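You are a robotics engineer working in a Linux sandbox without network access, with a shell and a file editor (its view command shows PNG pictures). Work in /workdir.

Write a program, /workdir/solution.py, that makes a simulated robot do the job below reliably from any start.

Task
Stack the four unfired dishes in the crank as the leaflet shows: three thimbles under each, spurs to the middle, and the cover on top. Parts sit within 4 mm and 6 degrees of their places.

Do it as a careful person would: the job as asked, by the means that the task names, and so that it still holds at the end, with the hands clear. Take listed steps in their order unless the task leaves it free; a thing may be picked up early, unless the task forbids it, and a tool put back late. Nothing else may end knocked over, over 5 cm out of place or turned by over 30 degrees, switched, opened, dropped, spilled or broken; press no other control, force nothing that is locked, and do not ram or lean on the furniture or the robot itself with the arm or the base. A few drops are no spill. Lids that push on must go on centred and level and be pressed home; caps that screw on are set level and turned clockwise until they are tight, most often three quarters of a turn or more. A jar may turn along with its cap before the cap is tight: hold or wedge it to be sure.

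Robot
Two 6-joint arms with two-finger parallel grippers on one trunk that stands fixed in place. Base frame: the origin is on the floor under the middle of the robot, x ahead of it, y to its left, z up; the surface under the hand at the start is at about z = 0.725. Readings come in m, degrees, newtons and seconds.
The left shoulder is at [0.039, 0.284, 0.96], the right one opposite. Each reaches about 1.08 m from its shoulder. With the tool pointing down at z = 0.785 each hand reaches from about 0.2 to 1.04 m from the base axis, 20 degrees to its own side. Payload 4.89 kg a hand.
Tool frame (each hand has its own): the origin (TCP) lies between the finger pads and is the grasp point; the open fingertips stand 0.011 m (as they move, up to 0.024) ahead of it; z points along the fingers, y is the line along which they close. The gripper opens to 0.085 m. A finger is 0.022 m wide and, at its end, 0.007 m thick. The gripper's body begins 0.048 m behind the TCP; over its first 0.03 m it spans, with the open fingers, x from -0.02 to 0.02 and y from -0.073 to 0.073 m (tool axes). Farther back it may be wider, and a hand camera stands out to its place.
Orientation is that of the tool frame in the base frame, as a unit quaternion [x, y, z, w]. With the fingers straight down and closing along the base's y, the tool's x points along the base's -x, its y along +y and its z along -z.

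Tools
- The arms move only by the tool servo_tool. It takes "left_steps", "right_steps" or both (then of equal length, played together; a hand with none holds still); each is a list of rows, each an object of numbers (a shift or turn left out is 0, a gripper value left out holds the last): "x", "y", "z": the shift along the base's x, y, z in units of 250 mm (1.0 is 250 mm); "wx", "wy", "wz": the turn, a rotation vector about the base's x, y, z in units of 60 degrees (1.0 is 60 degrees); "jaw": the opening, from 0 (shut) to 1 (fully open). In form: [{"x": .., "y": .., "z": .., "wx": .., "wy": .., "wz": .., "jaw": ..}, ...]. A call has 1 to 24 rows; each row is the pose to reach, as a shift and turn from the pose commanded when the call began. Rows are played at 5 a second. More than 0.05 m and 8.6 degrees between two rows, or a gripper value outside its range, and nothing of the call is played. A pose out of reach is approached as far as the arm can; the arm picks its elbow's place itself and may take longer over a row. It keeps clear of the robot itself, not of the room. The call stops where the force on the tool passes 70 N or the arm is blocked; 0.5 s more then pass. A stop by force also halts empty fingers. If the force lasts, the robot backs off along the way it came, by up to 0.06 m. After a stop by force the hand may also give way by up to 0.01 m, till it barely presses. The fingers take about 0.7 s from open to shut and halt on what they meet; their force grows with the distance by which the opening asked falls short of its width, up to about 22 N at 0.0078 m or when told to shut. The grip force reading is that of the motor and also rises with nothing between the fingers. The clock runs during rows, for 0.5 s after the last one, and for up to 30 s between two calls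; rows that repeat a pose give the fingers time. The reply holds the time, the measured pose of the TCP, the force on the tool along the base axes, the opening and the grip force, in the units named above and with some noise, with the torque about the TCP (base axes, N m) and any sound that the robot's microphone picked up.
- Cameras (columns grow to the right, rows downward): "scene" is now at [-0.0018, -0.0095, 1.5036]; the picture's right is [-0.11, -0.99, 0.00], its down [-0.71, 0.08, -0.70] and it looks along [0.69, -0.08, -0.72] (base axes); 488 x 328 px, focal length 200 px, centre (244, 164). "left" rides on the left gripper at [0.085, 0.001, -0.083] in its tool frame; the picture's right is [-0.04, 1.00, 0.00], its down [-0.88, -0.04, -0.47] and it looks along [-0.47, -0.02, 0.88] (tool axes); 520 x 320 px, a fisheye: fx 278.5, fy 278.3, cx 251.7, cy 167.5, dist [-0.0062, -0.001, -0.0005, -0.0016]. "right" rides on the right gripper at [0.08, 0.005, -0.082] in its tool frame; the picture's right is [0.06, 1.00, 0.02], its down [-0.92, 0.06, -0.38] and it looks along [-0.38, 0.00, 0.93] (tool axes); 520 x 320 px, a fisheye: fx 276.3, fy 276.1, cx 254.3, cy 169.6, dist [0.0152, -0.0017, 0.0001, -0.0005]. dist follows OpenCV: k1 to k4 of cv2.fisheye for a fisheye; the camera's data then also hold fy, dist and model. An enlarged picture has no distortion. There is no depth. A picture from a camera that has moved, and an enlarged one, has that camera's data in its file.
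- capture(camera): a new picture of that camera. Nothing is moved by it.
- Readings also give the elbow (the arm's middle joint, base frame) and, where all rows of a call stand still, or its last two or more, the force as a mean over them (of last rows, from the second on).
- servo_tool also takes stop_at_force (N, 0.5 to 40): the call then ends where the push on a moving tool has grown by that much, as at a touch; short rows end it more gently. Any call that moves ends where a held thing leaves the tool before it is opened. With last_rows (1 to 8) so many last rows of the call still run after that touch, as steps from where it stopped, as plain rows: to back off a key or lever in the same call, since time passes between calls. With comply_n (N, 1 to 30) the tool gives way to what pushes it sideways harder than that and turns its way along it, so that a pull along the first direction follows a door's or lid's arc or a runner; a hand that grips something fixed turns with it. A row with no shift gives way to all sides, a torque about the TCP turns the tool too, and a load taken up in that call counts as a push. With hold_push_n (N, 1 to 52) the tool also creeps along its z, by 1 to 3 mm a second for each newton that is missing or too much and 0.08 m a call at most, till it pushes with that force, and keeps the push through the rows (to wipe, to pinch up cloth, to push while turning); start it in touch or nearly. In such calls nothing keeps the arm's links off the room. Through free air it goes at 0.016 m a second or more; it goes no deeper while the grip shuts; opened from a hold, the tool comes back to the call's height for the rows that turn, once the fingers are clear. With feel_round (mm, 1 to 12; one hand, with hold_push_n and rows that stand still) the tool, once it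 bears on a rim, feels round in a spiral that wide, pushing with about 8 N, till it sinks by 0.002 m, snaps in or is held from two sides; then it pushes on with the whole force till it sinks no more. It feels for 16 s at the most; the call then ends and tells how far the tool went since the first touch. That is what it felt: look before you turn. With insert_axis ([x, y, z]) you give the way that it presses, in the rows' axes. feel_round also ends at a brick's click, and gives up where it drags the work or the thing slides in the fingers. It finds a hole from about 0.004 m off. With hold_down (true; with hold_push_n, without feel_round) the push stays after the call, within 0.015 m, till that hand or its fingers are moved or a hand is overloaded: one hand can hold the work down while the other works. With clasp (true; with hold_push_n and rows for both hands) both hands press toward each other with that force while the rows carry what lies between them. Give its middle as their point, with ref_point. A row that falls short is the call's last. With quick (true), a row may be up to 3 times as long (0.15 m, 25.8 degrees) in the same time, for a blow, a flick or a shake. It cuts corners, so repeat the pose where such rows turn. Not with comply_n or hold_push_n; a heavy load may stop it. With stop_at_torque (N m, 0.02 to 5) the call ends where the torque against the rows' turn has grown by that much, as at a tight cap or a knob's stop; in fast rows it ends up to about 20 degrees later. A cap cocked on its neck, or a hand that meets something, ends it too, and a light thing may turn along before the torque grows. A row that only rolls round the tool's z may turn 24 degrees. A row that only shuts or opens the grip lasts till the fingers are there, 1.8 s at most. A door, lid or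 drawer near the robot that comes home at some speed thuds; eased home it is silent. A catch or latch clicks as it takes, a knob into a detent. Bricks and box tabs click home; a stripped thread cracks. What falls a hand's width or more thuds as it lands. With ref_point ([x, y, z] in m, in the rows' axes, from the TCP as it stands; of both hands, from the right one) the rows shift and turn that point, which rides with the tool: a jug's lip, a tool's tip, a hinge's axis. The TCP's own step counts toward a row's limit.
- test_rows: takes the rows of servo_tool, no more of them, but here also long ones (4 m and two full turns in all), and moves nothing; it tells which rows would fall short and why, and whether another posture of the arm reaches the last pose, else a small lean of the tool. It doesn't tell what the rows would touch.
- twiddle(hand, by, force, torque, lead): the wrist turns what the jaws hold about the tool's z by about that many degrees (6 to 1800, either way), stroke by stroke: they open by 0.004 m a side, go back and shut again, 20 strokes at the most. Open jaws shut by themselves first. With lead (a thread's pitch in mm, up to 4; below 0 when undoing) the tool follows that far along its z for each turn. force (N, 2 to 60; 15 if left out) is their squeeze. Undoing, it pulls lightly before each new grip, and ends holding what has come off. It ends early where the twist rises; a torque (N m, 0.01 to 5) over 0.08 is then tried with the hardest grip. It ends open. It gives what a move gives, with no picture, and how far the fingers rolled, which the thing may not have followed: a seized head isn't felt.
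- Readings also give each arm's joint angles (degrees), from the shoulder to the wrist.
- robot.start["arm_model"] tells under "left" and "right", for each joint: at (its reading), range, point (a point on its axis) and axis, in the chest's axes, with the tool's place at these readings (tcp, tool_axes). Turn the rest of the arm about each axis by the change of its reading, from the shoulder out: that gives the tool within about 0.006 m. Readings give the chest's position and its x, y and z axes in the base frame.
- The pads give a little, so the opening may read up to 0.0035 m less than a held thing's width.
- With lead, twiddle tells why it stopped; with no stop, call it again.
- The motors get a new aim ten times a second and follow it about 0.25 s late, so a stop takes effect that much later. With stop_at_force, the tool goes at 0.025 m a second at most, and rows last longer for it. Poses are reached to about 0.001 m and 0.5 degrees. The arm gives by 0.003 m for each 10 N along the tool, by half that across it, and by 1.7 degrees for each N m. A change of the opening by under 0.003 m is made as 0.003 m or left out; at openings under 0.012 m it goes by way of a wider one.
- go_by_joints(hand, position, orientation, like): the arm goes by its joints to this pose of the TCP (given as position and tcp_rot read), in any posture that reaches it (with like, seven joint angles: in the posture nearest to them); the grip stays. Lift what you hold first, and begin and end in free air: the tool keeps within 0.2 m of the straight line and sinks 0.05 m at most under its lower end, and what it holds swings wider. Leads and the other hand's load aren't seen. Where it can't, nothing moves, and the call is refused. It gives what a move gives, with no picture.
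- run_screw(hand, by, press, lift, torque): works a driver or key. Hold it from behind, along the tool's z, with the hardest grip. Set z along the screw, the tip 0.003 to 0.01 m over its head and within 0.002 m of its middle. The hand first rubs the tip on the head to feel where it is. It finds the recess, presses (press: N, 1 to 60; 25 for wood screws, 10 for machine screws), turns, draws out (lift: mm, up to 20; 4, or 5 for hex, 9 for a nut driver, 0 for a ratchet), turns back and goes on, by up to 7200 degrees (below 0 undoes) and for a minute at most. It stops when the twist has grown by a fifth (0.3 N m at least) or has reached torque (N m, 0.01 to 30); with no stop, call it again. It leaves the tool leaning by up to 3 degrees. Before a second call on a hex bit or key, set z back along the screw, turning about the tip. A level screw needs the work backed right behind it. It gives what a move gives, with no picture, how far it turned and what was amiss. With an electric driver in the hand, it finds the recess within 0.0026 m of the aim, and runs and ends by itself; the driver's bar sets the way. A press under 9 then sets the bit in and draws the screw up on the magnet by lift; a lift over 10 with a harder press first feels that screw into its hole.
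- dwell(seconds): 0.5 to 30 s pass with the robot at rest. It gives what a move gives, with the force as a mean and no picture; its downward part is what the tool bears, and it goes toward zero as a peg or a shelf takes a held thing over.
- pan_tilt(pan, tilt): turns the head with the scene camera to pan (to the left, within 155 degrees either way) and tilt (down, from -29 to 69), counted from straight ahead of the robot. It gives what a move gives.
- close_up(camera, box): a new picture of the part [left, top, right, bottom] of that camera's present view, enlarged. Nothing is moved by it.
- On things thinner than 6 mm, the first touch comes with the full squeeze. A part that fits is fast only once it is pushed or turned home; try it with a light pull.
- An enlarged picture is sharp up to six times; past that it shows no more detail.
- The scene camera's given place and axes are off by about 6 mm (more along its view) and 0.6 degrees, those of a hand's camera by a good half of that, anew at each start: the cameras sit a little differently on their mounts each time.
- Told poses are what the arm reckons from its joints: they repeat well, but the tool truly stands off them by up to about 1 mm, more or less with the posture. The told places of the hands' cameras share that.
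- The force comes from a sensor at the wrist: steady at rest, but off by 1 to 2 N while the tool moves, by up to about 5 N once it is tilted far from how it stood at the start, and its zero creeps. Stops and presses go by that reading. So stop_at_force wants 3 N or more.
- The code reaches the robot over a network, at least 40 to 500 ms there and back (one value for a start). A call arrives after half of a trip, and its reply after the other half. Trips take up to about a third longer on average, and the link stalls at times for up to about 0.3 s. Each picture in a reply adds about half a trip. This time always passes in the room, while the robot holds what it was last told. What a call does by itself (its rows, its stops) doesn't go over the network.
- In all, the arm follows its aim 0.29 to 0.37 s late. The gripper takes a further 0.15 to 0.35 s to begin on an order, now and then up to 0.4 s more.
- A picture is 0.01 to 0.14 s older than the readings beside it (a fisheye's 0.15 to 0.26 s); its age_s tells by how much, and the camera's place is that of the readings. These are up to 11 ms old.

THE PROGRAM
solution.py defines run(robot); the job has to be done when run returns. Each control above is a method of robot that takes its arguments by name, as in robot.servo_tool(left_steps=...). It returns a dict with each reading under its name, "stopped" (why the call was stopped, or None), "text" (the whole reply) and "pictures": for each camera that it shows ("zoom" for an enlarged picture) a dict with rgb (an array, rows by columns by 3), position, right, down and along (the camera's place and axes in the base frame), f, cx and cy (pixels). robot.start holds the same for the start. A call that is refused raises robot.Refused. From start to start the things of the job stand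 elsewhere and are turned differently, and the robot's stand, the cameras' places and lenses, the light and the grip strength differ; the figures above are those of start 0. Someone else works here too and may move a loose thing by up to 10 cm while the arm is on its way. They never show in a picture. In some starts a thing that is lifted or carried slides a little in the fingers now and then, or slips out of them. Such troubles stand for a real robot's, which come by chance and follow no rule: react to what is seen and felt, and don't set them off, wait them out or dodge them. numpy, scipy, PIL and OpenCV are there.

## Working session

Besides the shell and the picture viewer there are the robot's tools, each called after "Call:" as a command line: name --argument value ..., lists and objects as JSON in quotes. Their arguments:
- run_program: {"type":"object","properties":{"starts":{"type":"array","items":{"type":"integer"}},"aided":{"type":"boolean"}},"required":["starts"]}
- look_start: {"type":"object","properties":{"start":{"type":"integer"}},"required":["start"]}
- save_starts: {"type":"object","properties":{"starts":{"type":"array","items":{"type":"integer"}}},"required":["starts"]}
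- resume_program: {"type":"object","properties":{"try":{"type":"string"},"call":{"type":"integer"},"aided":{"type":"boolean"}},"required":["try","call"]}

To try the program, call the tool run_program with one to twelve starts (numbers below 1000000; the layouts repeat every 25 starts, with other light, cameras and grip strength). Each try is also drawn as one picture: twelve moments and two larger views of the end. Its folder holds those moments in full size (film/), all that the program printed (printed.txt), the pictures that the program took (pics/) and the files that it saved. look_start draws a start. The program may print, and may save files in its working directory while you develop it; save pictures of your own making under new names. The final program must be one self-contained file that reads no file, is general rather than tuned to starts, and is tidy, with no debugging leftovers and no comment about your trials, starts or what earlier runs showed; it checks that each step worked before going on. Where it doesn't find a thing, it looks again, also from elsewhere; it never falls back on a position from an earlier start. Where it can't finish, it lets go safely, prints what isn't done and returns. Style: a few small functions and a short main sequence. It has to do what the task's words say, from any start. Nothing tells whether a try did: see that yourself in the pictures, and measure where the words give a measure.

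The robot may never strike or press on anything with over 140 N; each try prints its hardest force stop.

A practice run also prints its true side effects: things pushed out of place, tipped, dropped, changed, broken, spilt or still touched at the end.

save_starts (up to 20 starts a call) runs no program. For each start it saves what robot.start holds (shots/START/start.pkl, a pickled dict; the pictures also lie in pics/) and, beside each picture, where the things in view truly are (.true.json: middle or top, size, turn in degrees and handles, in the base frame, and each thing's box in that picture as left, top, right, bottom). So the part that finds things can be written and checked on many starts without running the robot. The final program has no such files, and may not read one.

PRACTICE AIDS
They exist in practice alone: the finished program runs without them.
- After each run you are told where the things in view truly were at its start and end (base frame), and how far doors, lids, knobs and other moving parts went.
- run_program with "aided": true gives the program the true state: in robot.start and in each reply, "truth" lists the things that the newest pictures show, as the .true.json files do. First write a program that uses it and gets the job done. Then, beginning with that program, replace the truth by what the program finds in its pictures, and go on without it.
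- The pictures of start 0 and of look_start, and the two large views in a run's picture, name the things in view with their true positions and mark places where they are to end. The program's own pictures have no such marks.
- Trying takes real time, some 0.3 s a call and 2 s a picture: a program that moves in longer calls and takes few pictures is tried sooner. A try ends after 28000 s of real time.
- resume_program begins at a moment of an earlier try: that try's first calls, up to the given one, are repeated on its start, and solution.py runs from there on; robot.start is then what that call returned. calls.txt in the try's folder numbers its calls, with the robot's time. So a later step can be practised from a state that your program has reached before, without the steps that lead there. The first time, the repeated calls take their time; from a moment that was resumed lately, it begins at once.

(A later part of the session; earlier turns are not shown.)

```bash
cd /workdir && sed -n 420,800p solution.py
```

```text
        """The heading of the arm's plane when it passes through these points."""
        x, y = points[..., 0] - self.root[0], points[..., 1] - self.root[1]
        return np.degrees(np.arctan2(y, x) + np.arcsin((self.offset / np.hypot(x, y)).clip(-1, 1)))

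    def twist(self, poses):
        """How far the tool's heading is from the arm's; the last joint can't pass through 0 or 360."""
        return (np.degrees(np.arctan2(poses[..., 1, 0], poses[..., 0, 0])) - self.bearing(poses[..., :3, 3])) % 360

    def posture(self, poses):
        """For each tool pose: the reach to spare, the wrist's turn to spare, the forearm's cylinders."""
        x, z = poses[:, :3, 0], poses[:, :3, 2]
        centre = poses[:, :3, 3] - self.hand * z
        bearing = np.radians(self.bearing(centre))
        out = np.c_[np.cos(bearing), np.sin(bearing), 0 * bearing]
        across = np.cross([0, 0, 1], out)
        link = unit(np.cross(z, across))
        span = centre - self.wrist * link + self.offset * across - self.root
        length = norm(span, axis=1, keepdims=True)
        cosine = ((self.upper ** 2 + length ** 2 - self.fore ** 2) / (2 * self.upper * length)).clip(-1, 1)
        elbow = (span * cosine + np.cross(span, across) * np.sqrt(1 - cosine ** 2)) * self.upper / length
        limb = [span - share * self.offset * across for share in (1, 0.5)]
        limb = np.stack(limb + [span + share * (elbow - span) for share in (0, 0.2, 0.4, 0.6)], 1) + self.root
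        roll = np.degrees(np.arccos((x * link).sum(1).clip(-1, 1)))
        fold = self.sign * np.degrees(np.arcsin((z * across).sum(1).clip(-1, 1)))    # toward the forearm
        return (self.upper + self.fore - length[:, 0], np.min([roll - 5, 56 - fold, 80 + fold], 0),
                np.pad(limb, ((0, 0), (0, 0), (0, 2)), constant_values=0.058))

    def route(self, stops, pace=0.03):
        """Poses a row apart through the stops; the tool turns the way that its last joint allows."""
        keys, rows = [], []
        for pose in stops:
            _, pitch, roll = Rotation.from_matrix(pose[:3, :3] * [1, -1, -1]).as_euler("ZYX", degrees=True)
            keys.append(np.r_[pose[:3, 3], self.twist(pose), -pitch, roll + 180])
        for a, b in zip(keys, keys[1:]):
            turn = norm((b - a)[3:]) + abs(self.bearing(b) - self.bearing(a))
            rows += list(np.linspace(a, b, int(max(norm((b - a)[:3]) / pace, turn / 7)) + 2)[1:])
        return np.array([frame(*row[:3], row[3] + self.bearing(row), *row[4:]) for row in rows])

    def drawn_in(self, poses, spare=0.01):
        """The poses, brought toward the shoulder where they have less reach than this to spare."""
        poses = np.array(poses)
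        for _ in range(2):
            inward = self.root[:2] - poses[:, :2, 3]
            short = np.maximum(spare - self.posture(poses)[0], 0)
            poses[:, :2, 3] += inward * (short / norm(inward, axis=1))[:, None]
        return poses

    def play(self, poses, jaw=None, **options):
        """Plays the poses and lets the arm come to rest. Returns why it was stopped, if it was."""
        for first in range(0, len(poses), 22):
            rows = []
            for pose in poses[first:first + 22]:
                shift, turn = difference(pose, self.pose)
                rows.append(dict(zip(("x", "y", "z", "wx", "wy", "wz"), np.r_[shift / 0.25, turn / 60].tolist())))
            if jaw is not None:
                rows[0]["jaw"] = float(jaw / OPEN)
            self.reply = self.robot.servo_tool(**{self.side + "_steps": rows + rows[-1:] * 2}, **options)
            if self.held:
                self.held.pose = self.pose @ self.hold
            if self.reply["stopped"]:
                return self.reply["stopped"]
            shift, turn = difference(pose, self.pose)
            if norm(shift) > 6 * MM or norm(turn) > 2.5:
                return "it fell short"
        return None

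    def follow(self, poses, **options):
        stopped = self.play(poses, **options)
        if stopped:
            raise Mishap(f"the {self.side} hand did not get there: {stopped}")

    def move(self, *stops, pace=0.02, **options):
        self.follow(self.route([self.pose, *stops], pace), **options)

    def descend(self, pose, heights, pace=0.005, **options):
        """Comes down over the pose in stages; each takes out the error that the one before left.

        The wrist is not turned, so that the play in its joints stays as it is.
        """
        point = (self.hold if self.held else PADS)[:3, 3]
        for height in heights:
            x, y, z = (moved(pose, [point]) - moved(self.pose, [point]))[0] + [0, 0, height]
            steps = np.linspace(0, z, int(abs(z) / pace) + 2)[1:]
            stopped = self.play([frame(x, y, step) @ self.pose for step in steps], **options)
            if stopped:
                return stopped
        return None

    def jaws(self, opening):
        self.play([self.pose] * 3, jaw=opening)

    def viewpoint(self, point, distance, twist):
        """A pose within reach from which the camera looks down at the point, with about this twist."""
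        turns, leans = np.array(list(itertools.product(range(20, 341, 5), (28, 36, 44)))).T
        poses = np.array([frame(0, 0, 0, self.bearing(point) + turn, lean, 180) for turn, lean in zip(turns, leans)])
        poses[:, :3, 3] = point - poses[:, :3, :3] @ (self.eye + distance * self.eye_axes[2])
        reach = self.posture(poses)[0]
        strain = abs(reach - reach.clip(0.02, FOLDED))
        return self.drawn_in(poses)[np.argmin(abs(turns - twist) / 30 + leans / 8 + 50 * strain)]

    def picture(self, point, radius):
        """An enlarged picture of what lies within radius of the point, or None if it is out of view."""
        ray = self.eye_axes @ (moved(inv(self.pose), [point])[0] - self.eye)
        off_axis, f = norm(ray[:2]) + 1e-9, self.lens["f"]
        middle = ray[:2] / off_axis * np.arctan2(off_axis, ray[2]) * f + [self.lens["cx"], self.lens["cy"]]
        half = max(f * np.arctan(radius / norm(ray)), 44)
        box = np.clip([middle - half, middle + half], 0, self.lens["rgb"].shape[1::-1])
        if min(box[1] - box[0]) < half:
            return None
        reply = self.robot.close_up(camera=self.side, box=box.ravel().tolist())
        return Picture.of(reply["pictures"]["zoom"], self.pose[:3, :3] @ self.eye_error)

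    def hulls(self):
        """The convex pieces of the gripper that stand in its camera's view."""
        y, tip = self.opening / MM / 2, finger_tip(self.opening)
        finger = [(11.3, y, tip), (11.3, y + 7.5, tip), (8, y + 14, tip - 6),
                  (11.3, y, tip - 40), (11.3, y + 18, tip - 40)]
        links = [(14, y, tip - 37), (14, y + 22, tip - 37), (20, 5, -75), (20, 75, -75), (20, y + 40, tip - 55)]
        return [moved(self.pose, np.r_[piece, np.multiply(piece, [-1, 1, 1])] * [1, sign, 1] * MM)
                for piece in (finger, links) for sign in (-1, 1)]

    def calibrate(self):
        """Finds where the camera truly sits from where it sees the open pads, unless that is known."""
        if self.calibrated:
            return
        pic, guesses = self.picture(self.pose[:3, 3], 0.07), [frame(z=z * MM) @ self.pose for z in range(-20, 21)]
        pose, score = locate(pic, open_pads(), guesses, 0.016, np.diag([5, 5, 5, 0, 0, 0]))
        if score > FOUND:
            self.eye_error = -(inv(self.pose) @ pose)[:3, 3]
            self.eye, self.calibrated = self.eye + self.eye_error, True


# ---------------------------------------------------------------- what is where

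BENCH = (0.46, -0.72), (1.18, 0.72)     # the corners of what is searched


class Bench:
    """All that is known of the scene."""

    def __init__(self, robot):
        self.robot = robot
        self.arms = [Arm(robot, "left"), Arm(robot, "right")]
        self.height, self.size = 0.725, 1.0     # both are measured before anything is touched
        self.scene_error = np.zeros(3)
        self.base = self.leaflet = self.area = None
        self.loose, self.stacked = [], []
        self.misses = []                        # points where a closer look showed nothing
        self.tried = []                         # the tool's poses at the ends of each carry for this seat

    def missing(self):
        kinds = [part.kind for part in self.stacked + self.loose]
        return [kind for kind in LOOSE_KINDS if kinds.count(kind) < kind.count]

    def in_crank(self, parts):
        return [p for p in parts if apart(p.pose, self.base.pose) < 0.075 and p.point()[2] > self.height + 0.02]

    def clearance(self, arm, poses, opening, ignore=None):
        """The least gap (0.03 at most) between the arm, with what it holds, and other things, at each pose."""
        body = np.concatenate([cylinders(poses, hand_bulk(opening)), arm.posture(poses)[2]], 1)
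        gaps = np.where((body[..., 2] - 1.3 * body[..., 4] > self.height).all(1), 0.03, -1)
        if arm.held not in (None, ignore):
            body = np.concatenate([body, arm.held.bulk(poses @ arm.hold)], 1)
        if self.leaflet is not None:
            local = moved(inv(self.leaflet), body[..., :3])
            off_sheet = norm(local - local.clip([0, -0.22, -0.1], [0.3, 0.22, 0.01]), axis=2)
            gaps = np.minimum(gaps, (off_sheet - body[..., 3]).min(1))
        for part in [self.base, *self.stacked, *self.loose]:
            if part not in (None, ignore, arm.held):
                x, y, z, radius, half = part.bulk().T
                near = (body[..., 2] - body[..., 4] < max(z + half) + 0.03) & (
                    norm(body[..., :2] - part.pose[:2, 3], axis=2) - body[..., 3] < 0.12)
                close = body[near][:, None]
                beside = np.hypot(close[..., 0] - x, close[..., 1] - y) - close[..., 3] - radius
                above = close[..., 2] - close[..., 4] - z - half
                np.minimum.at(gaps, near.nonzero()[0], np.maximum(beside, above).min(1))
        return gaps

    def seat(self, kind, tier, corner=0):
        """Where a part of this kind belongs in the crank."""
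        scale, z = self.size * MM, BASE_TOP + tier * TIER
        if kind is THIMBLE:
            return self.base.pose @ frame(*CORNERS[corner] * scale, z * scale, 120 * corner + 180)
        return self.base.pose @ frame(z=(z + SPUR_TOP * (kind is DISH)) * scale)


def travel(bench, arm, goal, jaw=None):
    """Takes the hand to goal, no higher than it needs to pass over everything."""
    lowest = (min if arm.held else max)(arm.pose[2, 3], goal[2, 3])
    unfolded = [pose @ frame(lean=max(lean_of(pose) - max(LEANS), 0)) for pose in (arm.pose, goal)]
    for level in lowest + np.arange(0, 0.32, 0.02):
        ends = arm.drawn_in([frame(z=max(level - pose[2, 3], 0)) @ pose for pose in unfolded])
        way = arm.route(ends, 0.025)
        from_end = np.minimum(np.arange(len(way)), np.arange(len(way))[::-1])
        way = [ends[0], *arm.drawn_in(way, np.minimum(0.01 + 0.005 * from_end, 0.08))]
        if bench.clearance(arm, arm.route(way, 0.01), max(arm.opening, jaw or 0)).min() > 0.012:
            return arm.follow(arm.route([arm.pose, *way, goal], 0.03), jaw=jaw)
    raise Mishap(f"the {arm.side} hand has no free way")


def raised_clear(bench, arm, pose, opening):
    """The tool pose, raised as far as it takes for the hand to be clear of everything."""
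    while bench.clearance(arm, pose[None], opening)[0] < 0.012 and pose[2, 3] < bench.height + 0.3:
        pose = arm.drawn_in([frame(z=0.01) @ pose])[0]
    return pose


def park(bench, but=None):
    """Takes the hands out to the sides, clear of the work and of the head's view."""
    for arm in bench.arms:
        spot = np.array([0.33, 0.68 * arm.sign, 0.98])
        if arm is not but and norm(arm.pose[:3, 3] - spot) > 0.02:
            travel(bench, arm, frame(*spot, arm.bearing(spot) + arm.twist(arm.pose), 0, 180))


def look_down(bench, point, distance, arm=None, tool=None):
    """Brings a camera over the point: the arm's, turned like tool, or the nearer one. Returns the arm."""
    arm = arm or min(bench.arms, key=lambda a: norm(point - a.root))
    park(bench, but=arm)
    twist = 180 + 150 * arm.sign if tool is None else arm.twist(tool)
    travel(bench, arm, raised_clear(bench, arm, arm.viewpoint(point, distance, twist), OPEN), OPEN)
    arm.calibrate()
    return arm


def panorama(bench, corners):
    """One sharp picture of the head's view between these points, put together from enlarged ones."""
    whole = Picture.of(bench.robot.capture(camera="scene")["pictures"]["scene"], bench.scene_error)
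    tile, limit, zoom = np.array([90, 60]), np.array(whole.rgb.shape[1::-1]), 1100 / whole.f
    uv = whole.project(np.array(corners))
    low = uv.min(0).clip(0, limit - tile)
    high = uv.max(0).clip(low + tile, limit)
    centre = (whole.centre - low) * zoom
    matrix = np.array([[1100, 0, centre[0]], [0, 1100, centre[1]], [0, 0, 1]]) @ whole.axes
    rgb = np.zeros((*((high - low - 1) * zoom).astype(int)[::-1], 3), np.float32)
    counts = np.ceil((high - low - 4) / (tile - 4)).astype(int)
    for corner in itertools.product(*map(np.linspace, low, high - tile, counts)):
        reply = bench.robot.close_up(camera="scene", box=np.r_[corner, corner + tile].round(2).tolist())
        piece = Picture.of(reply["pictures"]["zoom"])
        layer = cv2.warpPerspective(np.dstack([piece.rgb + 1.0, np.ones(piece.edge.shape)]),
                                    matrix @ inv(piece.matrix), rgb.shape[1::-1])
        inside = layer[..., 3] > 0.999
        both = inside & (rgb[..., 0] > 0)
        gain = np.median(rgb[both] / layer[both, :3], 0) if both.any() else 1
        rgb[inside] = layer[inside, :3] * gain
    return Picture(rgb, whole.position, whole.axes, 1100, centre)


def candidates(pic, kind, size, level, region, tumbled=False):
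    """What looks roughly like a part of this kind that rests on this level within the region, the best first."""
    ways = np.array(stances(kind, tumbled))
    shape, rough, parts = Part(kind, ways[0], size).shape, [], []
    span = (0.045 if pic.position[2] < level + 0.5 else 0.09) * (1 if tumbled or kind is THIMBLE else 2)
    for x, y in itertools.product(*(np.arange(low + span, high, 2 * span) for low, high in zip(*region))):
        facing = ways[:, :3, 2] @ unit(pic.position - (x, y, level)) > 0.2
        body, poses = (shape[:2], ways) if kind is THIMBLE else (shape, ways[facing])
        rough += match(pic, body, frame(x, y, level) @ poses, span + 0.003, keep=12, detail=28)
    for pose, _ in sorted(rough, key=lambda found: -found[1])[:200]:
        if sum(apart(pose, other.pose) < 0.02 for other in parts) <= tumbled:
            parts.append(Part(kind, pose, size))
    return parts


def examine(pic, part, slack):
    """Gives a candidate its exact pose, its score, and its colour against what it stands on."""
    part.pose, part.score = locate(pic, part.shape, all_turns(part.kind, part.pose), 0.004, slack, keep=3)
    inside, around = (pic.colour(moved(part.pose, circle * MM)) for circle in (ring(20, 15), ring(75, 0)))
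    part.colour = inside - around
    return part


def is_new(bench, pic, part, known):
    """Whether a candidate is neither one of the known parts nor a drawing on the leaflet."""
    _, across, ahead = moved(inv(bench.leaflet), [part.point()])[0]
    ray = unit(part.point() - pic.position)
    gaps = [norm(np.cross(other.point() - pic.position, ray)) for other in known if other.kind is part.kind]
    return min(gaps, default=1) > 0.018 and (ahead > 0.012 or abs(across) > 0.24)


def recognise(bench, pic, floors):
    """The missing parts that seem to rest on these (level, region) floors, the clearest first."""
    known, found = bench.stacked + bench.loose, []
    for kind, tumbled, (level, region) in itertools.product(LOOSE_KINDS, (False, True), floors):
        sought = kind.count - sum(part.kind is kind for part in known)
        if sought and not (tumbled and kind is COVER):
            rough = candidates(pic, kind, bench.size, level, region, tumbled)
            for part in [p for p in rough if is_new(bench, pic, p, known)][:2 * sought + 6]:
                examine(pic, part, FREE if tumbled else RESTING)
                part.score -= 0.05 * tumbled + 0.1 * sum(norm(part.point() - miss) < 0.015 for miss in bench.misses)
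                found.append(part)
    return sorted((part for part in found if part.score > DOUBTFUL), key=lambda part: -part.score)


def take_stock(bench, parts):
    """Adds these to the loose parts until all are there, none twice, and doubtful ones after a closer look."""
    for part in parts:
        others = [p for p in bench.loose if p.kind in (part.kind, COVER)]
        twice = any(norm(p.point() - part.point()) < 0.8 * part.radius for p in others)
        if part.kind in bench.missing() and not twice and (part.score > CLEAR or look_at(bench, part)):
            bench.loose.append(part)


def overview(bench):
    park(bench)
    return panorama(bench, [(x, y, bench.height) for x, y in itertools.product(*zip(*BENCH))])


def search(bench, x, y, raised=()):
    """If a part is missing, looks round a spot with a hand's camera: on the bench and at the raised levels."""
    spot, square = np.array([x, y, np.mean([bench.height, *raised])]), np.array([[-0.09], [0.09]])
    pic = bench.missing() and look_down(bench, spot, 0.38).picture(spot, 0.2)
    if pic:
        floors = [(bench.height, spot[:2] + 2 * square)] + [(level, spot[:2] + square) for level in raised]
        take_stock(bench, recognise(bench, pic, floors))


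def survey(bench):
    """Finds the loose parts. Those that can't be seen now, as behind the stack, stay where last seen."""
    pic = overview(bench)
    before, bench.loose = bench.loose, bench.in_crank(bench.loose)
    found = recognise(bench, pic, [(bench.height, BENCH)])
    take_stock(bench, [part for part in found if part.score > CLEAR] + before + found)
    for x, y in itertools.product((0.93, 0.65), (0, -0.3, 0.3)):
        search(bench, x, y)


def read_leaflet(bench):
    """Finds the leaflet, which stands behind the base. Returns the colours of its dishes, step by step."""
    park(bench)
    pose = frame(*bench.base.pose[:3, 3] + [0.16, 0, 0], lean=60)
    pic = panorama(bench, moved(pose, list(itertools.product((-0.1, 0.4), (-0.46, 0.46), [0]))))
    blank = cv2.morphologyEx(pic.rgb, cv2.MORPH_CLOSE, np.ones((5, 5)))     # without the printed lines
    blank = Picture(blank, pic.position, pic.axes, pic.f, pic.centre)
    for span in (0.22, 0.05, 0.02):
        feet = [pic.on_level(pic.project(pose[:3, 3]), bench.height + z * MM) for z in range(-24, 41, 8)]
        guesses = [frame(*foot, turn, lean=60) for foot in feet for turn in range(-20, 21, 2)]
        pose, score = locate(blank, LEAFLET, guesses, span, np.diag([10, 10, 10, 2, 2, 5]))
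    if score < CLEAR:
        raise Mishap("the leaflet is not to be seen")
    bench.leaflet = nudged(pose, pic.on_level(pic.project(pose[:3, 3]), bench.height) - pose[:3, 3])
    window = np.array(list(itertools.product(range(-13, 14), range(-18, 19), [0])))
    return np.array([pic.colour(moved(pose, (window + spot) * MM), 0.4) for spot in DRAWN_DISHES])


def sight(bench, arm, part, span, slack, guesses=None, around=None, any_turn=False):
    """The part's pose as the hand's camera sees it, or None if it isn't within span of where it was."""
    pic = arm.picture(*(around or (part.point(), part.radius + span + 0.005)))
    if pic is None:
        return None
    above = [p for p in bench.stacked if p.pose[2, 3] > part.pose[2, 3] + 4 * MM]
    hide = arm.hulls() + [hull for p in [arm.held, *above] if p not in (None, part) for hull in p.hulls()]
    guesses = guesses or [part.pose]
    if any_turn:
        guesses = [pose for guess in guesses for pose in all_turns(part.kind, guess)]
    pose, score = locate(pic, part.shape, guesses, span, slack, hide)
    if any_turn and part.kind is THIMBLE and not part.fallen:
        pose, score = fit(pic, part.shape, turn_to_spur(pic, part.shape, pose, hide), slack, hide)
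    expected = norm(difference(pose, part.pose)[0]) < 2.5 * MM      # if so, fewer of its edges will do
    return pose if score > part.kind.sure - 0.12 * expected else None


def look_at(bench, part, arm=None, tool=None):
    """Measures from close by how the part lies. Returns whether it is there."""
    bench.misses.append(part.point())
    arm = look_down(bench, part.point(), 0.16 + 0.8 * part.radius, arm, tool)
    rises = [z * MM for z in range(-18, 19, 6) if part.pose[2, 3] + z * MM > bench.height - 4 * MM or z == 0]
    pose = sight(bench, arm, part, 0.018, FREE, [frame(z=z) @ part.pose for z in rises], any_turn=True)
    if pose is not None:
        bench.misses.pop()
        part.pose, part.score = pose, 1
    return pose is not None


def find_base(bench):
    """Finds the base and looks at it from two heights, which gives the parts' size and the bench's height."""
    pic = overview(bench)
    rough = [p for size in np.arange(0.94, 1.07, 0.02) for p in candidates(pic, BASE, size, bench.height, BENCH)[:6]]
    base = max((examine(pic, part, RESTING) for part in rough), key=lambda part: part.score)
    line = unit(base.pose[:3, 3] - pic.position)
    eyes, rays = [], []
    for distance, span in ((0.36, 0.1), (0.36, 0.02), (0.21, 0.02)):
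```

```bash
cd /workdir && sed -n 800,1151p solution.py
```

```text
    for distance, span in ((0.36, 0.1), (0.36, 0.02), (0.21, 0.02)):
        arm = look_down(bench, base.point(), distance)
        guesses = [nudged(base.pose, (0, 0, k * distance / 60), (0, 0, turn))
                   for k in range(-4, 5) for turn in (-2, 0, 2)]
        base.pose = sight(bench, arm, base, span, np.diag([10, 10, 10, 0, 0, 5]), guesses)
        if base.pose is None:
            raise Mishap("the base is not to be seen")
        eyes.append(moved(arm.pose, [arm.eye])[0])
        rays.append(base.pose[:3, 3] - eyes[-1])
    factor = (eyes[1] - eyes[2]) @ (rays[2] - rays[1]) / norm(rays[2] - rays[1]) ** 2
    base.pose[:3, 3], base.size = eyes[2] + factor * rays[2], base.size * factor
    bench.base, bench.size, bench.height = base, base.size, base.pose[2, 3]
    bench.scene_error += np.cross(line, np.cross(base.pose[:3, 3] - pic.position, line))


def look_over(bench):
    """Finds everything, from other sides if need be. Returns the dishes' colours from the bottom up."""
    for arm in bench.arms:
        arm.calibrate()
    pan, tilt = bench.robot.start["head pan, tilt"]
    for aside in (15, -15, 0):
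        try:
            find_base(bench)
            drawn = read_leaflet(bench)
            survey(bench)
            if DISH in bench.missing():
                raise Mishap("a dish is not to be seen")
            bench.area = ConvexHull([part.point()[:2] for part in [bench.base, *bench.loose]]).equations
            real = np.array([part.colour for part in bench.loose if part.kind is DISH])
            unlike = norm((drawn - drawn.mean(0))[:, None] - (real - real.mean(0)), axis=2)
            return real[linear_sum_assignment(unlike ** 2)[1]]
        except Mishap as trouble:
            print(f"{trouble}; looking again")
            bench.robot.pan_tilt(pan=pan + aside, tilt=tilt)
    raise Mishap("the parts and the leaflet are not all to be found")


# ---------------------------------------------------------------- choosing grips

MARGINS = 2.5 * MM, -MM, -5 * MM     # room asked for round the fingers; with none, they feel their way


def grip_costs(bench, arm, part, poses, grips, margin=MARGINS[0]):
    """How awkward each grip (columns) is with the part at each pose (rows); inf where it won't do."""
    tools = (np.array(poses)[:, None] @ grips).reshape(-1, 4, 4)
    reach, turn = np.minimum(arm.posture(tools)[:2], arm.posture(frame(z=0.05) @ tools)[:2])
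    usable = (reach > 0.01) & (reach < FOLDED) & (turn > 7) & (lean_of(tools) > -38)
    usable &= arm.sign * arm.bearing(tools[:, :3, 3]) > -42
    gap = np.full(len(tools), -1.0)
    gap[usable] = bench.clearance(arm, tools[usable], part.opening(grips[0]), part)
    slant = abs(lean_of(tools) - 25) / 15 + 10 * abs(tools[:, 2, 1])
    again = sum(norm((tools - tool) * [1, 1, 1, 20], axis=(1, 2)) < 0.5 for ends in bench.tried for tool in ends)
    cramped = np.interp(gap / MM, [-5, 2.5, 5, 10, 20], [30, 8, 4, 2, 1])
    stretched, shallow = 0.05 / reach.clip(MM, 0.06), 300 * (grips @ PADS)[:, 2, 3]
    cost = np.where(gap > margin, cramped + stretched + slant + again ** 3, np.inf)
    return cost.reshape(len(poses), -1) + shallow


def alike(kind, pose):
    """The poses in which a part of this kind looks the same as in this one."""
    return [pose @ frame(heading=turn) for turn in range(0, 360, kind.period)]


def free_spots(bench, part):
    """Poses on the bench, among the parts but clear of them, where this one can be set down."""
    others = np.vstack([p.bulk() for p in [bench.base, *bench.loose] if p is not part])
    spots = np.array(list(itertools.product(np.arange(0.5, 0.9, 0.02), np.arange(-0.5, 0.5, 0.02))))
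    spots = spots[(spots @ bench.area[:, :2].T + bench.area[:, 2]).max(1) < 0.03 - part.radius / 2]
    room = (norm(spots[:, None] - others[:, :2], axis=2) - others[:, 3]).min(1) - part.radius
    stretch = np.max([norm(spots - arm.root[:2], axis=1) for arm in bench.arms], 0)
    chosen = []
    for k in np.argsort(stretch - 5 * room.clip(0, 0.04)):
        if room[k] > 0.012 and len(chosen) < 6 and all(norm(spots[k] - spot) > 0.09 for spot in chosen):
            chosen.append(spots[k])
    ways = [frame(heading=turn) for turn in range(0, 360, 30)] + (stances(THIMBLE, True)[::3] if part.fallen else [])
    return [frame(*spot, bench.height) @ way for spot in chosen for way in ways]


@dataclass
class Carry:
    """A part's way to a goal: its seat if final, or else a spot on the bench."""

    cost: float
    part: Part
    arm: Arm
    grip: np.ndarray
    goal: np.ndarray
    final: bool


def cheapest(carries):
    possible = [carry for carry in carries if carry and carry.cost < np.inf]
    return min(possible, key=lambda carry: carry.cost, default=None)


def best_carry(bench, part, margin, goals, later=0, final=False):
    """The least awkward way to bring the part to one of the goals, each with its later cost."""
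    carries = []
    for arm, grips in itertools.product(bench.arms, part.grips()):
        cost = grip_costs(bench, arm, part, [part.pose], grips, margin)
        if cost.min() < np.inf:
            swing = abs(arm.twist(np.array(goals)[:, None] @ grips) - arm.twist(part.pose @ grips))
            cost = cost + grip_costs(bench, arm, part, goals, grips) + swing / 150 + np.reshape(later, (-1, 1))
        goal, grip = np.unravel_index(cost.argmin(), cost.shape)
        carries.append(Carry(cost.min(), part, arm, grips[grip], goals[goal], final))
    return cheapest(carries)


def detour(bench, part, seats, margin):
    """The carry to a free spot from which the part gets on best: to a seat or, if fallen, upright."""
    spots = free_spots(bench, part)
    if not spots:
        return None
    lying = np.array([spot[2, 2] < 0.7 for spot in spots])
    then = list(itertools.compress(spots, ~lying)) if part.fallen else seats
    costs = np.hstack([grip_costs(bench, arm, part, spots + then, part.grips()[0]) for arm in bench.arms])
    onward = (costs[:len(spots)] + costs[len(spots):].min(0)).min(1)
    return best_carry(bench, part, margin, spots, onward.clip(0, 100) + 100 * lying)


def plan(bench, parts, seat, margin):
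    """The next carry: one of the parts to the seat, or else to a spot where it can be gripped anew."""
    seats = alike(parts[0].kind, seat)
    direct = cheapest(best_carry(bench, part, margin, seats, final=True) for part in parts if not part.fallen)
    return direct or cheapest(detour(bench, part, seats, margin) for part in parts)


def choose(bench, parts, seat):
    """Plans for what can least wait: parts in the crank, tumbled ones, those that the stack will hide."""
    astray, fallen = bench.in_crank(parts), [p for p in parts if p.fallen]
    heaped = [p for p in parts if any(apart(p.pose, q.pose) < 0.05 for q in bench.loose if q not in parts)]
    behind = [p for p in parts if p.pose[0, 3] > bench.base.pose[0, 3] - 0.03]
    usual = [*itertools.product(MARGINS[:2], [fallen]), *itertools.product(MARGINS, [heaped, behind, parts])]
    for margin, group in itertools.product(MARGINS, [astray]) if astray else usual:
        carry = group and plan(bench, group, seat, margin)
        if carry:
            return carry
    raise Mishap("the next part is not to be seen, or no hand can get at it")


# ---------------------------------------------------------------- handling

def gripping(arm):
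    return abs(arm.opening - arm.held.width(inv(arm.hold))) < 3.5 * MM


def pick(bench, carry):
    """Takes a last look at the part, grips it and lifts it."""
    arm, part = carry.arm, carry.part
    park(bench, but=arm)
    travel(bench, arm, frame(z=0.04) @ part.pose @ carry.grip, part.opening(carry.grip))
    pose = sight(bench, arm, part, 0.004, FREE)
    if pose is None:
        raise Mishap(f"the {part.kind.name} is not where it was")
    part.pose, tool = pose, pose @ carry.grip
    if arm.descend(tool, [0], stop_at_force=5) and norm(difference(tool, arm.pose)[0]) > 2 * MM:
        raise Mishap(f"something is in the way of the fingers at the {part.kind.name}")
    arm.jaws(part.squeeze(carry.grip))
    arm.held, arm.hold, arm.origin = part, inv(arm.pose) @ pose, pose
    if not gripping(arm):
        raise Mishap(f"the fingers did not close on the {part.kind.name}")
    arm.move(frame(z=0.05) @ tool, pace=0.012)


def check_hold(bench, arm):
    """Measures how the part lies in the fingers. Returns whether that has changed."""
    part = arm.held
    pads = arm.pose @ PADS
    slid = [frame(z=-drop * MM) @ pads @ frame(lean=swing) @ inv(pads) @ part.pose
            for drop in range(0, 16, 3) for swing in range(-16, 17, 2)]
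    slack = np.diag([3, 1, 3, 1, 5, 1]) @ np.kron(np.eye(2), pads[:3, :3].T)
    pose = sight(bench, arm, part, 0.008, slack, slid) if gripping(arm) else None
    if pose is None:
        raise Mishap(f"the {part.kind.name} has slipped")
    shift, turn = difference(pose, part.pose)
    part.pose, arm.hold = pose, inv(arm.pose) @ pose
    return norm(shift) > MM or norm(turn) > 1.5


def lower(arm, goal, spare=0.5 * MM):
    """Lowers the held part gently to goal. Returns how far above it the part was stopped."""
    tool = goal @ inv(arm.hold)
    arm.descend(tool, [-spare], 1.5 * MM, stop_at_force=5)
    return arm.pose[2, 3] - tool[2, 3]


def let_go(arm):
    arm.jaws(arm.held.opening(inv(arm.hold)))
    arm.held = None
    arm.move(*arm.drawn_in([frame(z=0.05) @ arm.pose]), pace=0.012)


def set_down(bench, arm, goal):
    """Sets the held part on the bench."""
    travel(bench, arm, frame(z=0.02) @ goal @ inv(arm.hold))
    if lean_of(arm.pose) > 0 and not arm.held.fallen:   # otherwise the camera can't judge the hold
        check_hold(bench, arm)
    arm.move(frame(z=0.006) @ goal @ inv(arm.hold))
    lower(arm, goal, 2 * MM)
    let_go(arm)


def bearers(bench, kind, seat):
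    """The parts that are to carry the one at this seat."""
    thimbles = [part for part in bench.stacked if part.kind is THIMBLE]
    if kind is not THIMBLE:
        return thimbles[-3:]
    return [bench.base, *(part for part in thimbles if apart(part.pose, seat) < 0.02)][-1:]


def take_aim(bench, arm, seat):
    """The seat, corrected by where the camera now sees the pegs. None if it sees none."""
    pegs, errors = [], []
    for part in bearers(bench, arm.held.kind, seat):
        spot = seat[:3, 3] if part is bench.base else part.point(z=TIER)
        around = spot, 0.05 if part is bench.base else 0.03
        pose = sight(bench, arm, part, 0.005, np.diag([3, 3, 0.3, 0, 0, 0.3]), around=around)
        pegs.append(spot)
        if pose is not None:
            errors.append(moved(pose @ inv(part.pose), [spot])[0] - spot)
    errors = [error for error in errors if norm(error) < min(map(norm, errors)) + 2 * MM]   # no outliers
    return nudged(seat, (np.mean(pegs, 0) + np.mean(errors, 0) - seat[:3, 3]) * [1, 1, 0]) if errors else None


def insert(bench, arm, seat):
    """Seats the held part in the crank and lets go of it. Returns where it should now be."""
    part = arm.held
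    pegs = part.kind.sink * part.size * MM
    back, over = -unit((seat @ inv(arm.hold))[:2, 0]), frame(z=pegs + 0.016)
    for aside in (0.045, 0.055, 0.07, 0.09):
        beside = frame(*aside * back) @ over @ seat @ inv(arm.hold)
        travel(bench, arm, raised_clear(bench, arm, beside, arm.opening))
        if check_hold(bench, arm) and grip_costs(bench, arm, part, [seat], [inv(arm.hold)]).min() == np.inf:
            raise Mishap(f"the {part.kind.name} has slid too far in the fingers")
        goal = take_aim(bench, arm, seat)
        if goal is not None:
            arm.move(over @ goal @ inv(arm.hold), pace=0.012)
            arm.descend(goal @ inv(arm.hold), [pegs + 0.009, pegs + 0.003], 0.003)
            if not check_hold(bench, arm) and lower(arm, goal) < 4 * MM:
                let_go(arm)
                return goal
            arm.move(over @ goal @ inv(arm.hold), pace=0.005)
    raise Mishap(f"the {part.kind.name} does not go home")


def inspect(bench, arm, part, seat):
    """Looks at the top tier with the hand clear, and counts the part as stacked if it sits right."""
    middle = np.r_[bench.base.pose[:2, 3], part.point()[2]]
    look_down(bench, middle, 0.22, arm, arm.pose)
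    pose = sight(bench, arm, part, 0.008, FREE, any_turn=True)
    if pose is None:
        raise Mishap(f"the {part.kind.name} is not in its seat")
    part.pose = pose
    shift, turn = difference(pose, seat)
    if norm(shift[:2]) > 3 * MM or shift[2] > 5.5 * MM or norm(turn[:2 if part.kind is DISH else 3]) > 4:
        return False
    bench.loose.remove(part)
    bench.stacked.append(part)
    if part.kind is not COVER and len(bench.stacked) % 4 in (0, 3):
        for thimble in bearers(bench, DISH, seat):
            pose = sight(bench, arm, thimble, 0.005, RESTING)
            thimble.pose = thimble.pose if pose is None else pose
    return True


def try_load(bench, parts, seat):
    """One carry toward filling the seat with one of the parts. Returns whether it is filled."""
    carry = choose(bench, parts, seat)
    if not look_at(bench, carry.part, carry.arm, carry.part.pose @ carry.grip):
        bench.loose.remove(carry.part)
        raise Mishap(f"the {carry.part.kind.name} is not where it was")
    exact = choose(bench, [carry.part], seat)
    bench.tried.append((exact.part.pose @ exact.grip, exact.goal @ exact.grip))
    pick(bench, exact)
    if not exact.final:
        set_down(bench, exact.arm, exact.goal)
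        return False
    return inspect(bench, exact.arm, exact.part, insert(bench, exact.arm, exact.goal))


def stand_clear(bench):
    """Puts back what a hand still holds, and takes both hands away."""
    for arm in bench.arms:
        if arm.held and arm.opening < arm.held.squeeze(inv(arm.hold)) + 2 * MM:
            bench.loose.remove(arm.held)
            arm.held = None
        if arm.held:
            if apart(arm.held.pose, arm.origin) > 5 * MM:
                travel(bench, arm, frame(z=0.05) @ arm.origin @ inv(arm.hold))
            lower(arm, arm.origin)
            let_go(arm)
        arm.move(raised_clear(bench, arm, arm.pose, arm.opening), pace=0.01)
    park(bench)


def wanted(bench, kind, colours):
    """The loose parts that may go in next. colours are those of the dishes that are yet to be stacked."""
    parts = [part for part in bench.loose if part.kind is kind]
    if kind is not DISH or not parts:
        return parts
    pairs = linear_sum_assignment(norm(colours[:, None] - [part.colour for part in parts], axis=2) ** 2)
    return [parts[k] for turn, k in zip(*pairs) if turn == 0]


def recover(bench):
    """Takes the hands away and finds out where everything now is."""
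    stand_clear(bench)
    if not bench.stacked:
        find_base(bench)
    floor = bench.seat(THIMBLE, len(bench.stacked) // 4)[2, 3]
    search(bench, *bench.base.pose[:2, 3], [floor + z * MM for z in (-15, SPUR_TOP, TIER)])
    survey(bench)


def load(bench, kind, tier, corner=0, colours=None):
    """Fills one seat of the crank. Gives up after sixteen carries, or six looks that lead to none."""
    upset, bench.tried = False, []
    for attempt in itertools.count():
        if len(bench.tried) == 16 or attempt == len(bench.tried) + 6:
            raise Mishap(f"a {kind.name} could not be stacked")
        try:
            if upset:
                recover(bench)
            if try_load(bench, wanted(bench, kind, colours), bench.seat(kind, tier, corner)):
                return
            upset = False
        except (Mishap, bench.robot.Refused) as trouble:
            print(f"{trouble}; looking again")
            upset = True


def finish(bench):
    for _ in range(3):
        try:
            return stand_clear(bench)
        except (Mishap, bench.robot.Refused) as trouble:
            print(f"the hands are not clear: {trouble}")


def run(robot):
    bench = Bench(robot)
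    try:
        colours = look_over(bench)
        for tier in range(DISH.count):
            for corner in range(3):
                load(bench, THIMBLE, tier, corner)
            load(bench, DISH, tier, colours=colours[tier:])
        load(bench, COVER, DISH.count)
    except Exception as trouble:    # whatever it is, the hands still have to let go and get clear
        done = [part.kind for part in bench.stacked]
        print(f"Not done, {trouble}. Left to stack:", {k.name: k.count - done.count(k) for k in LOOSE_KINDS})
    finish(bench)
```

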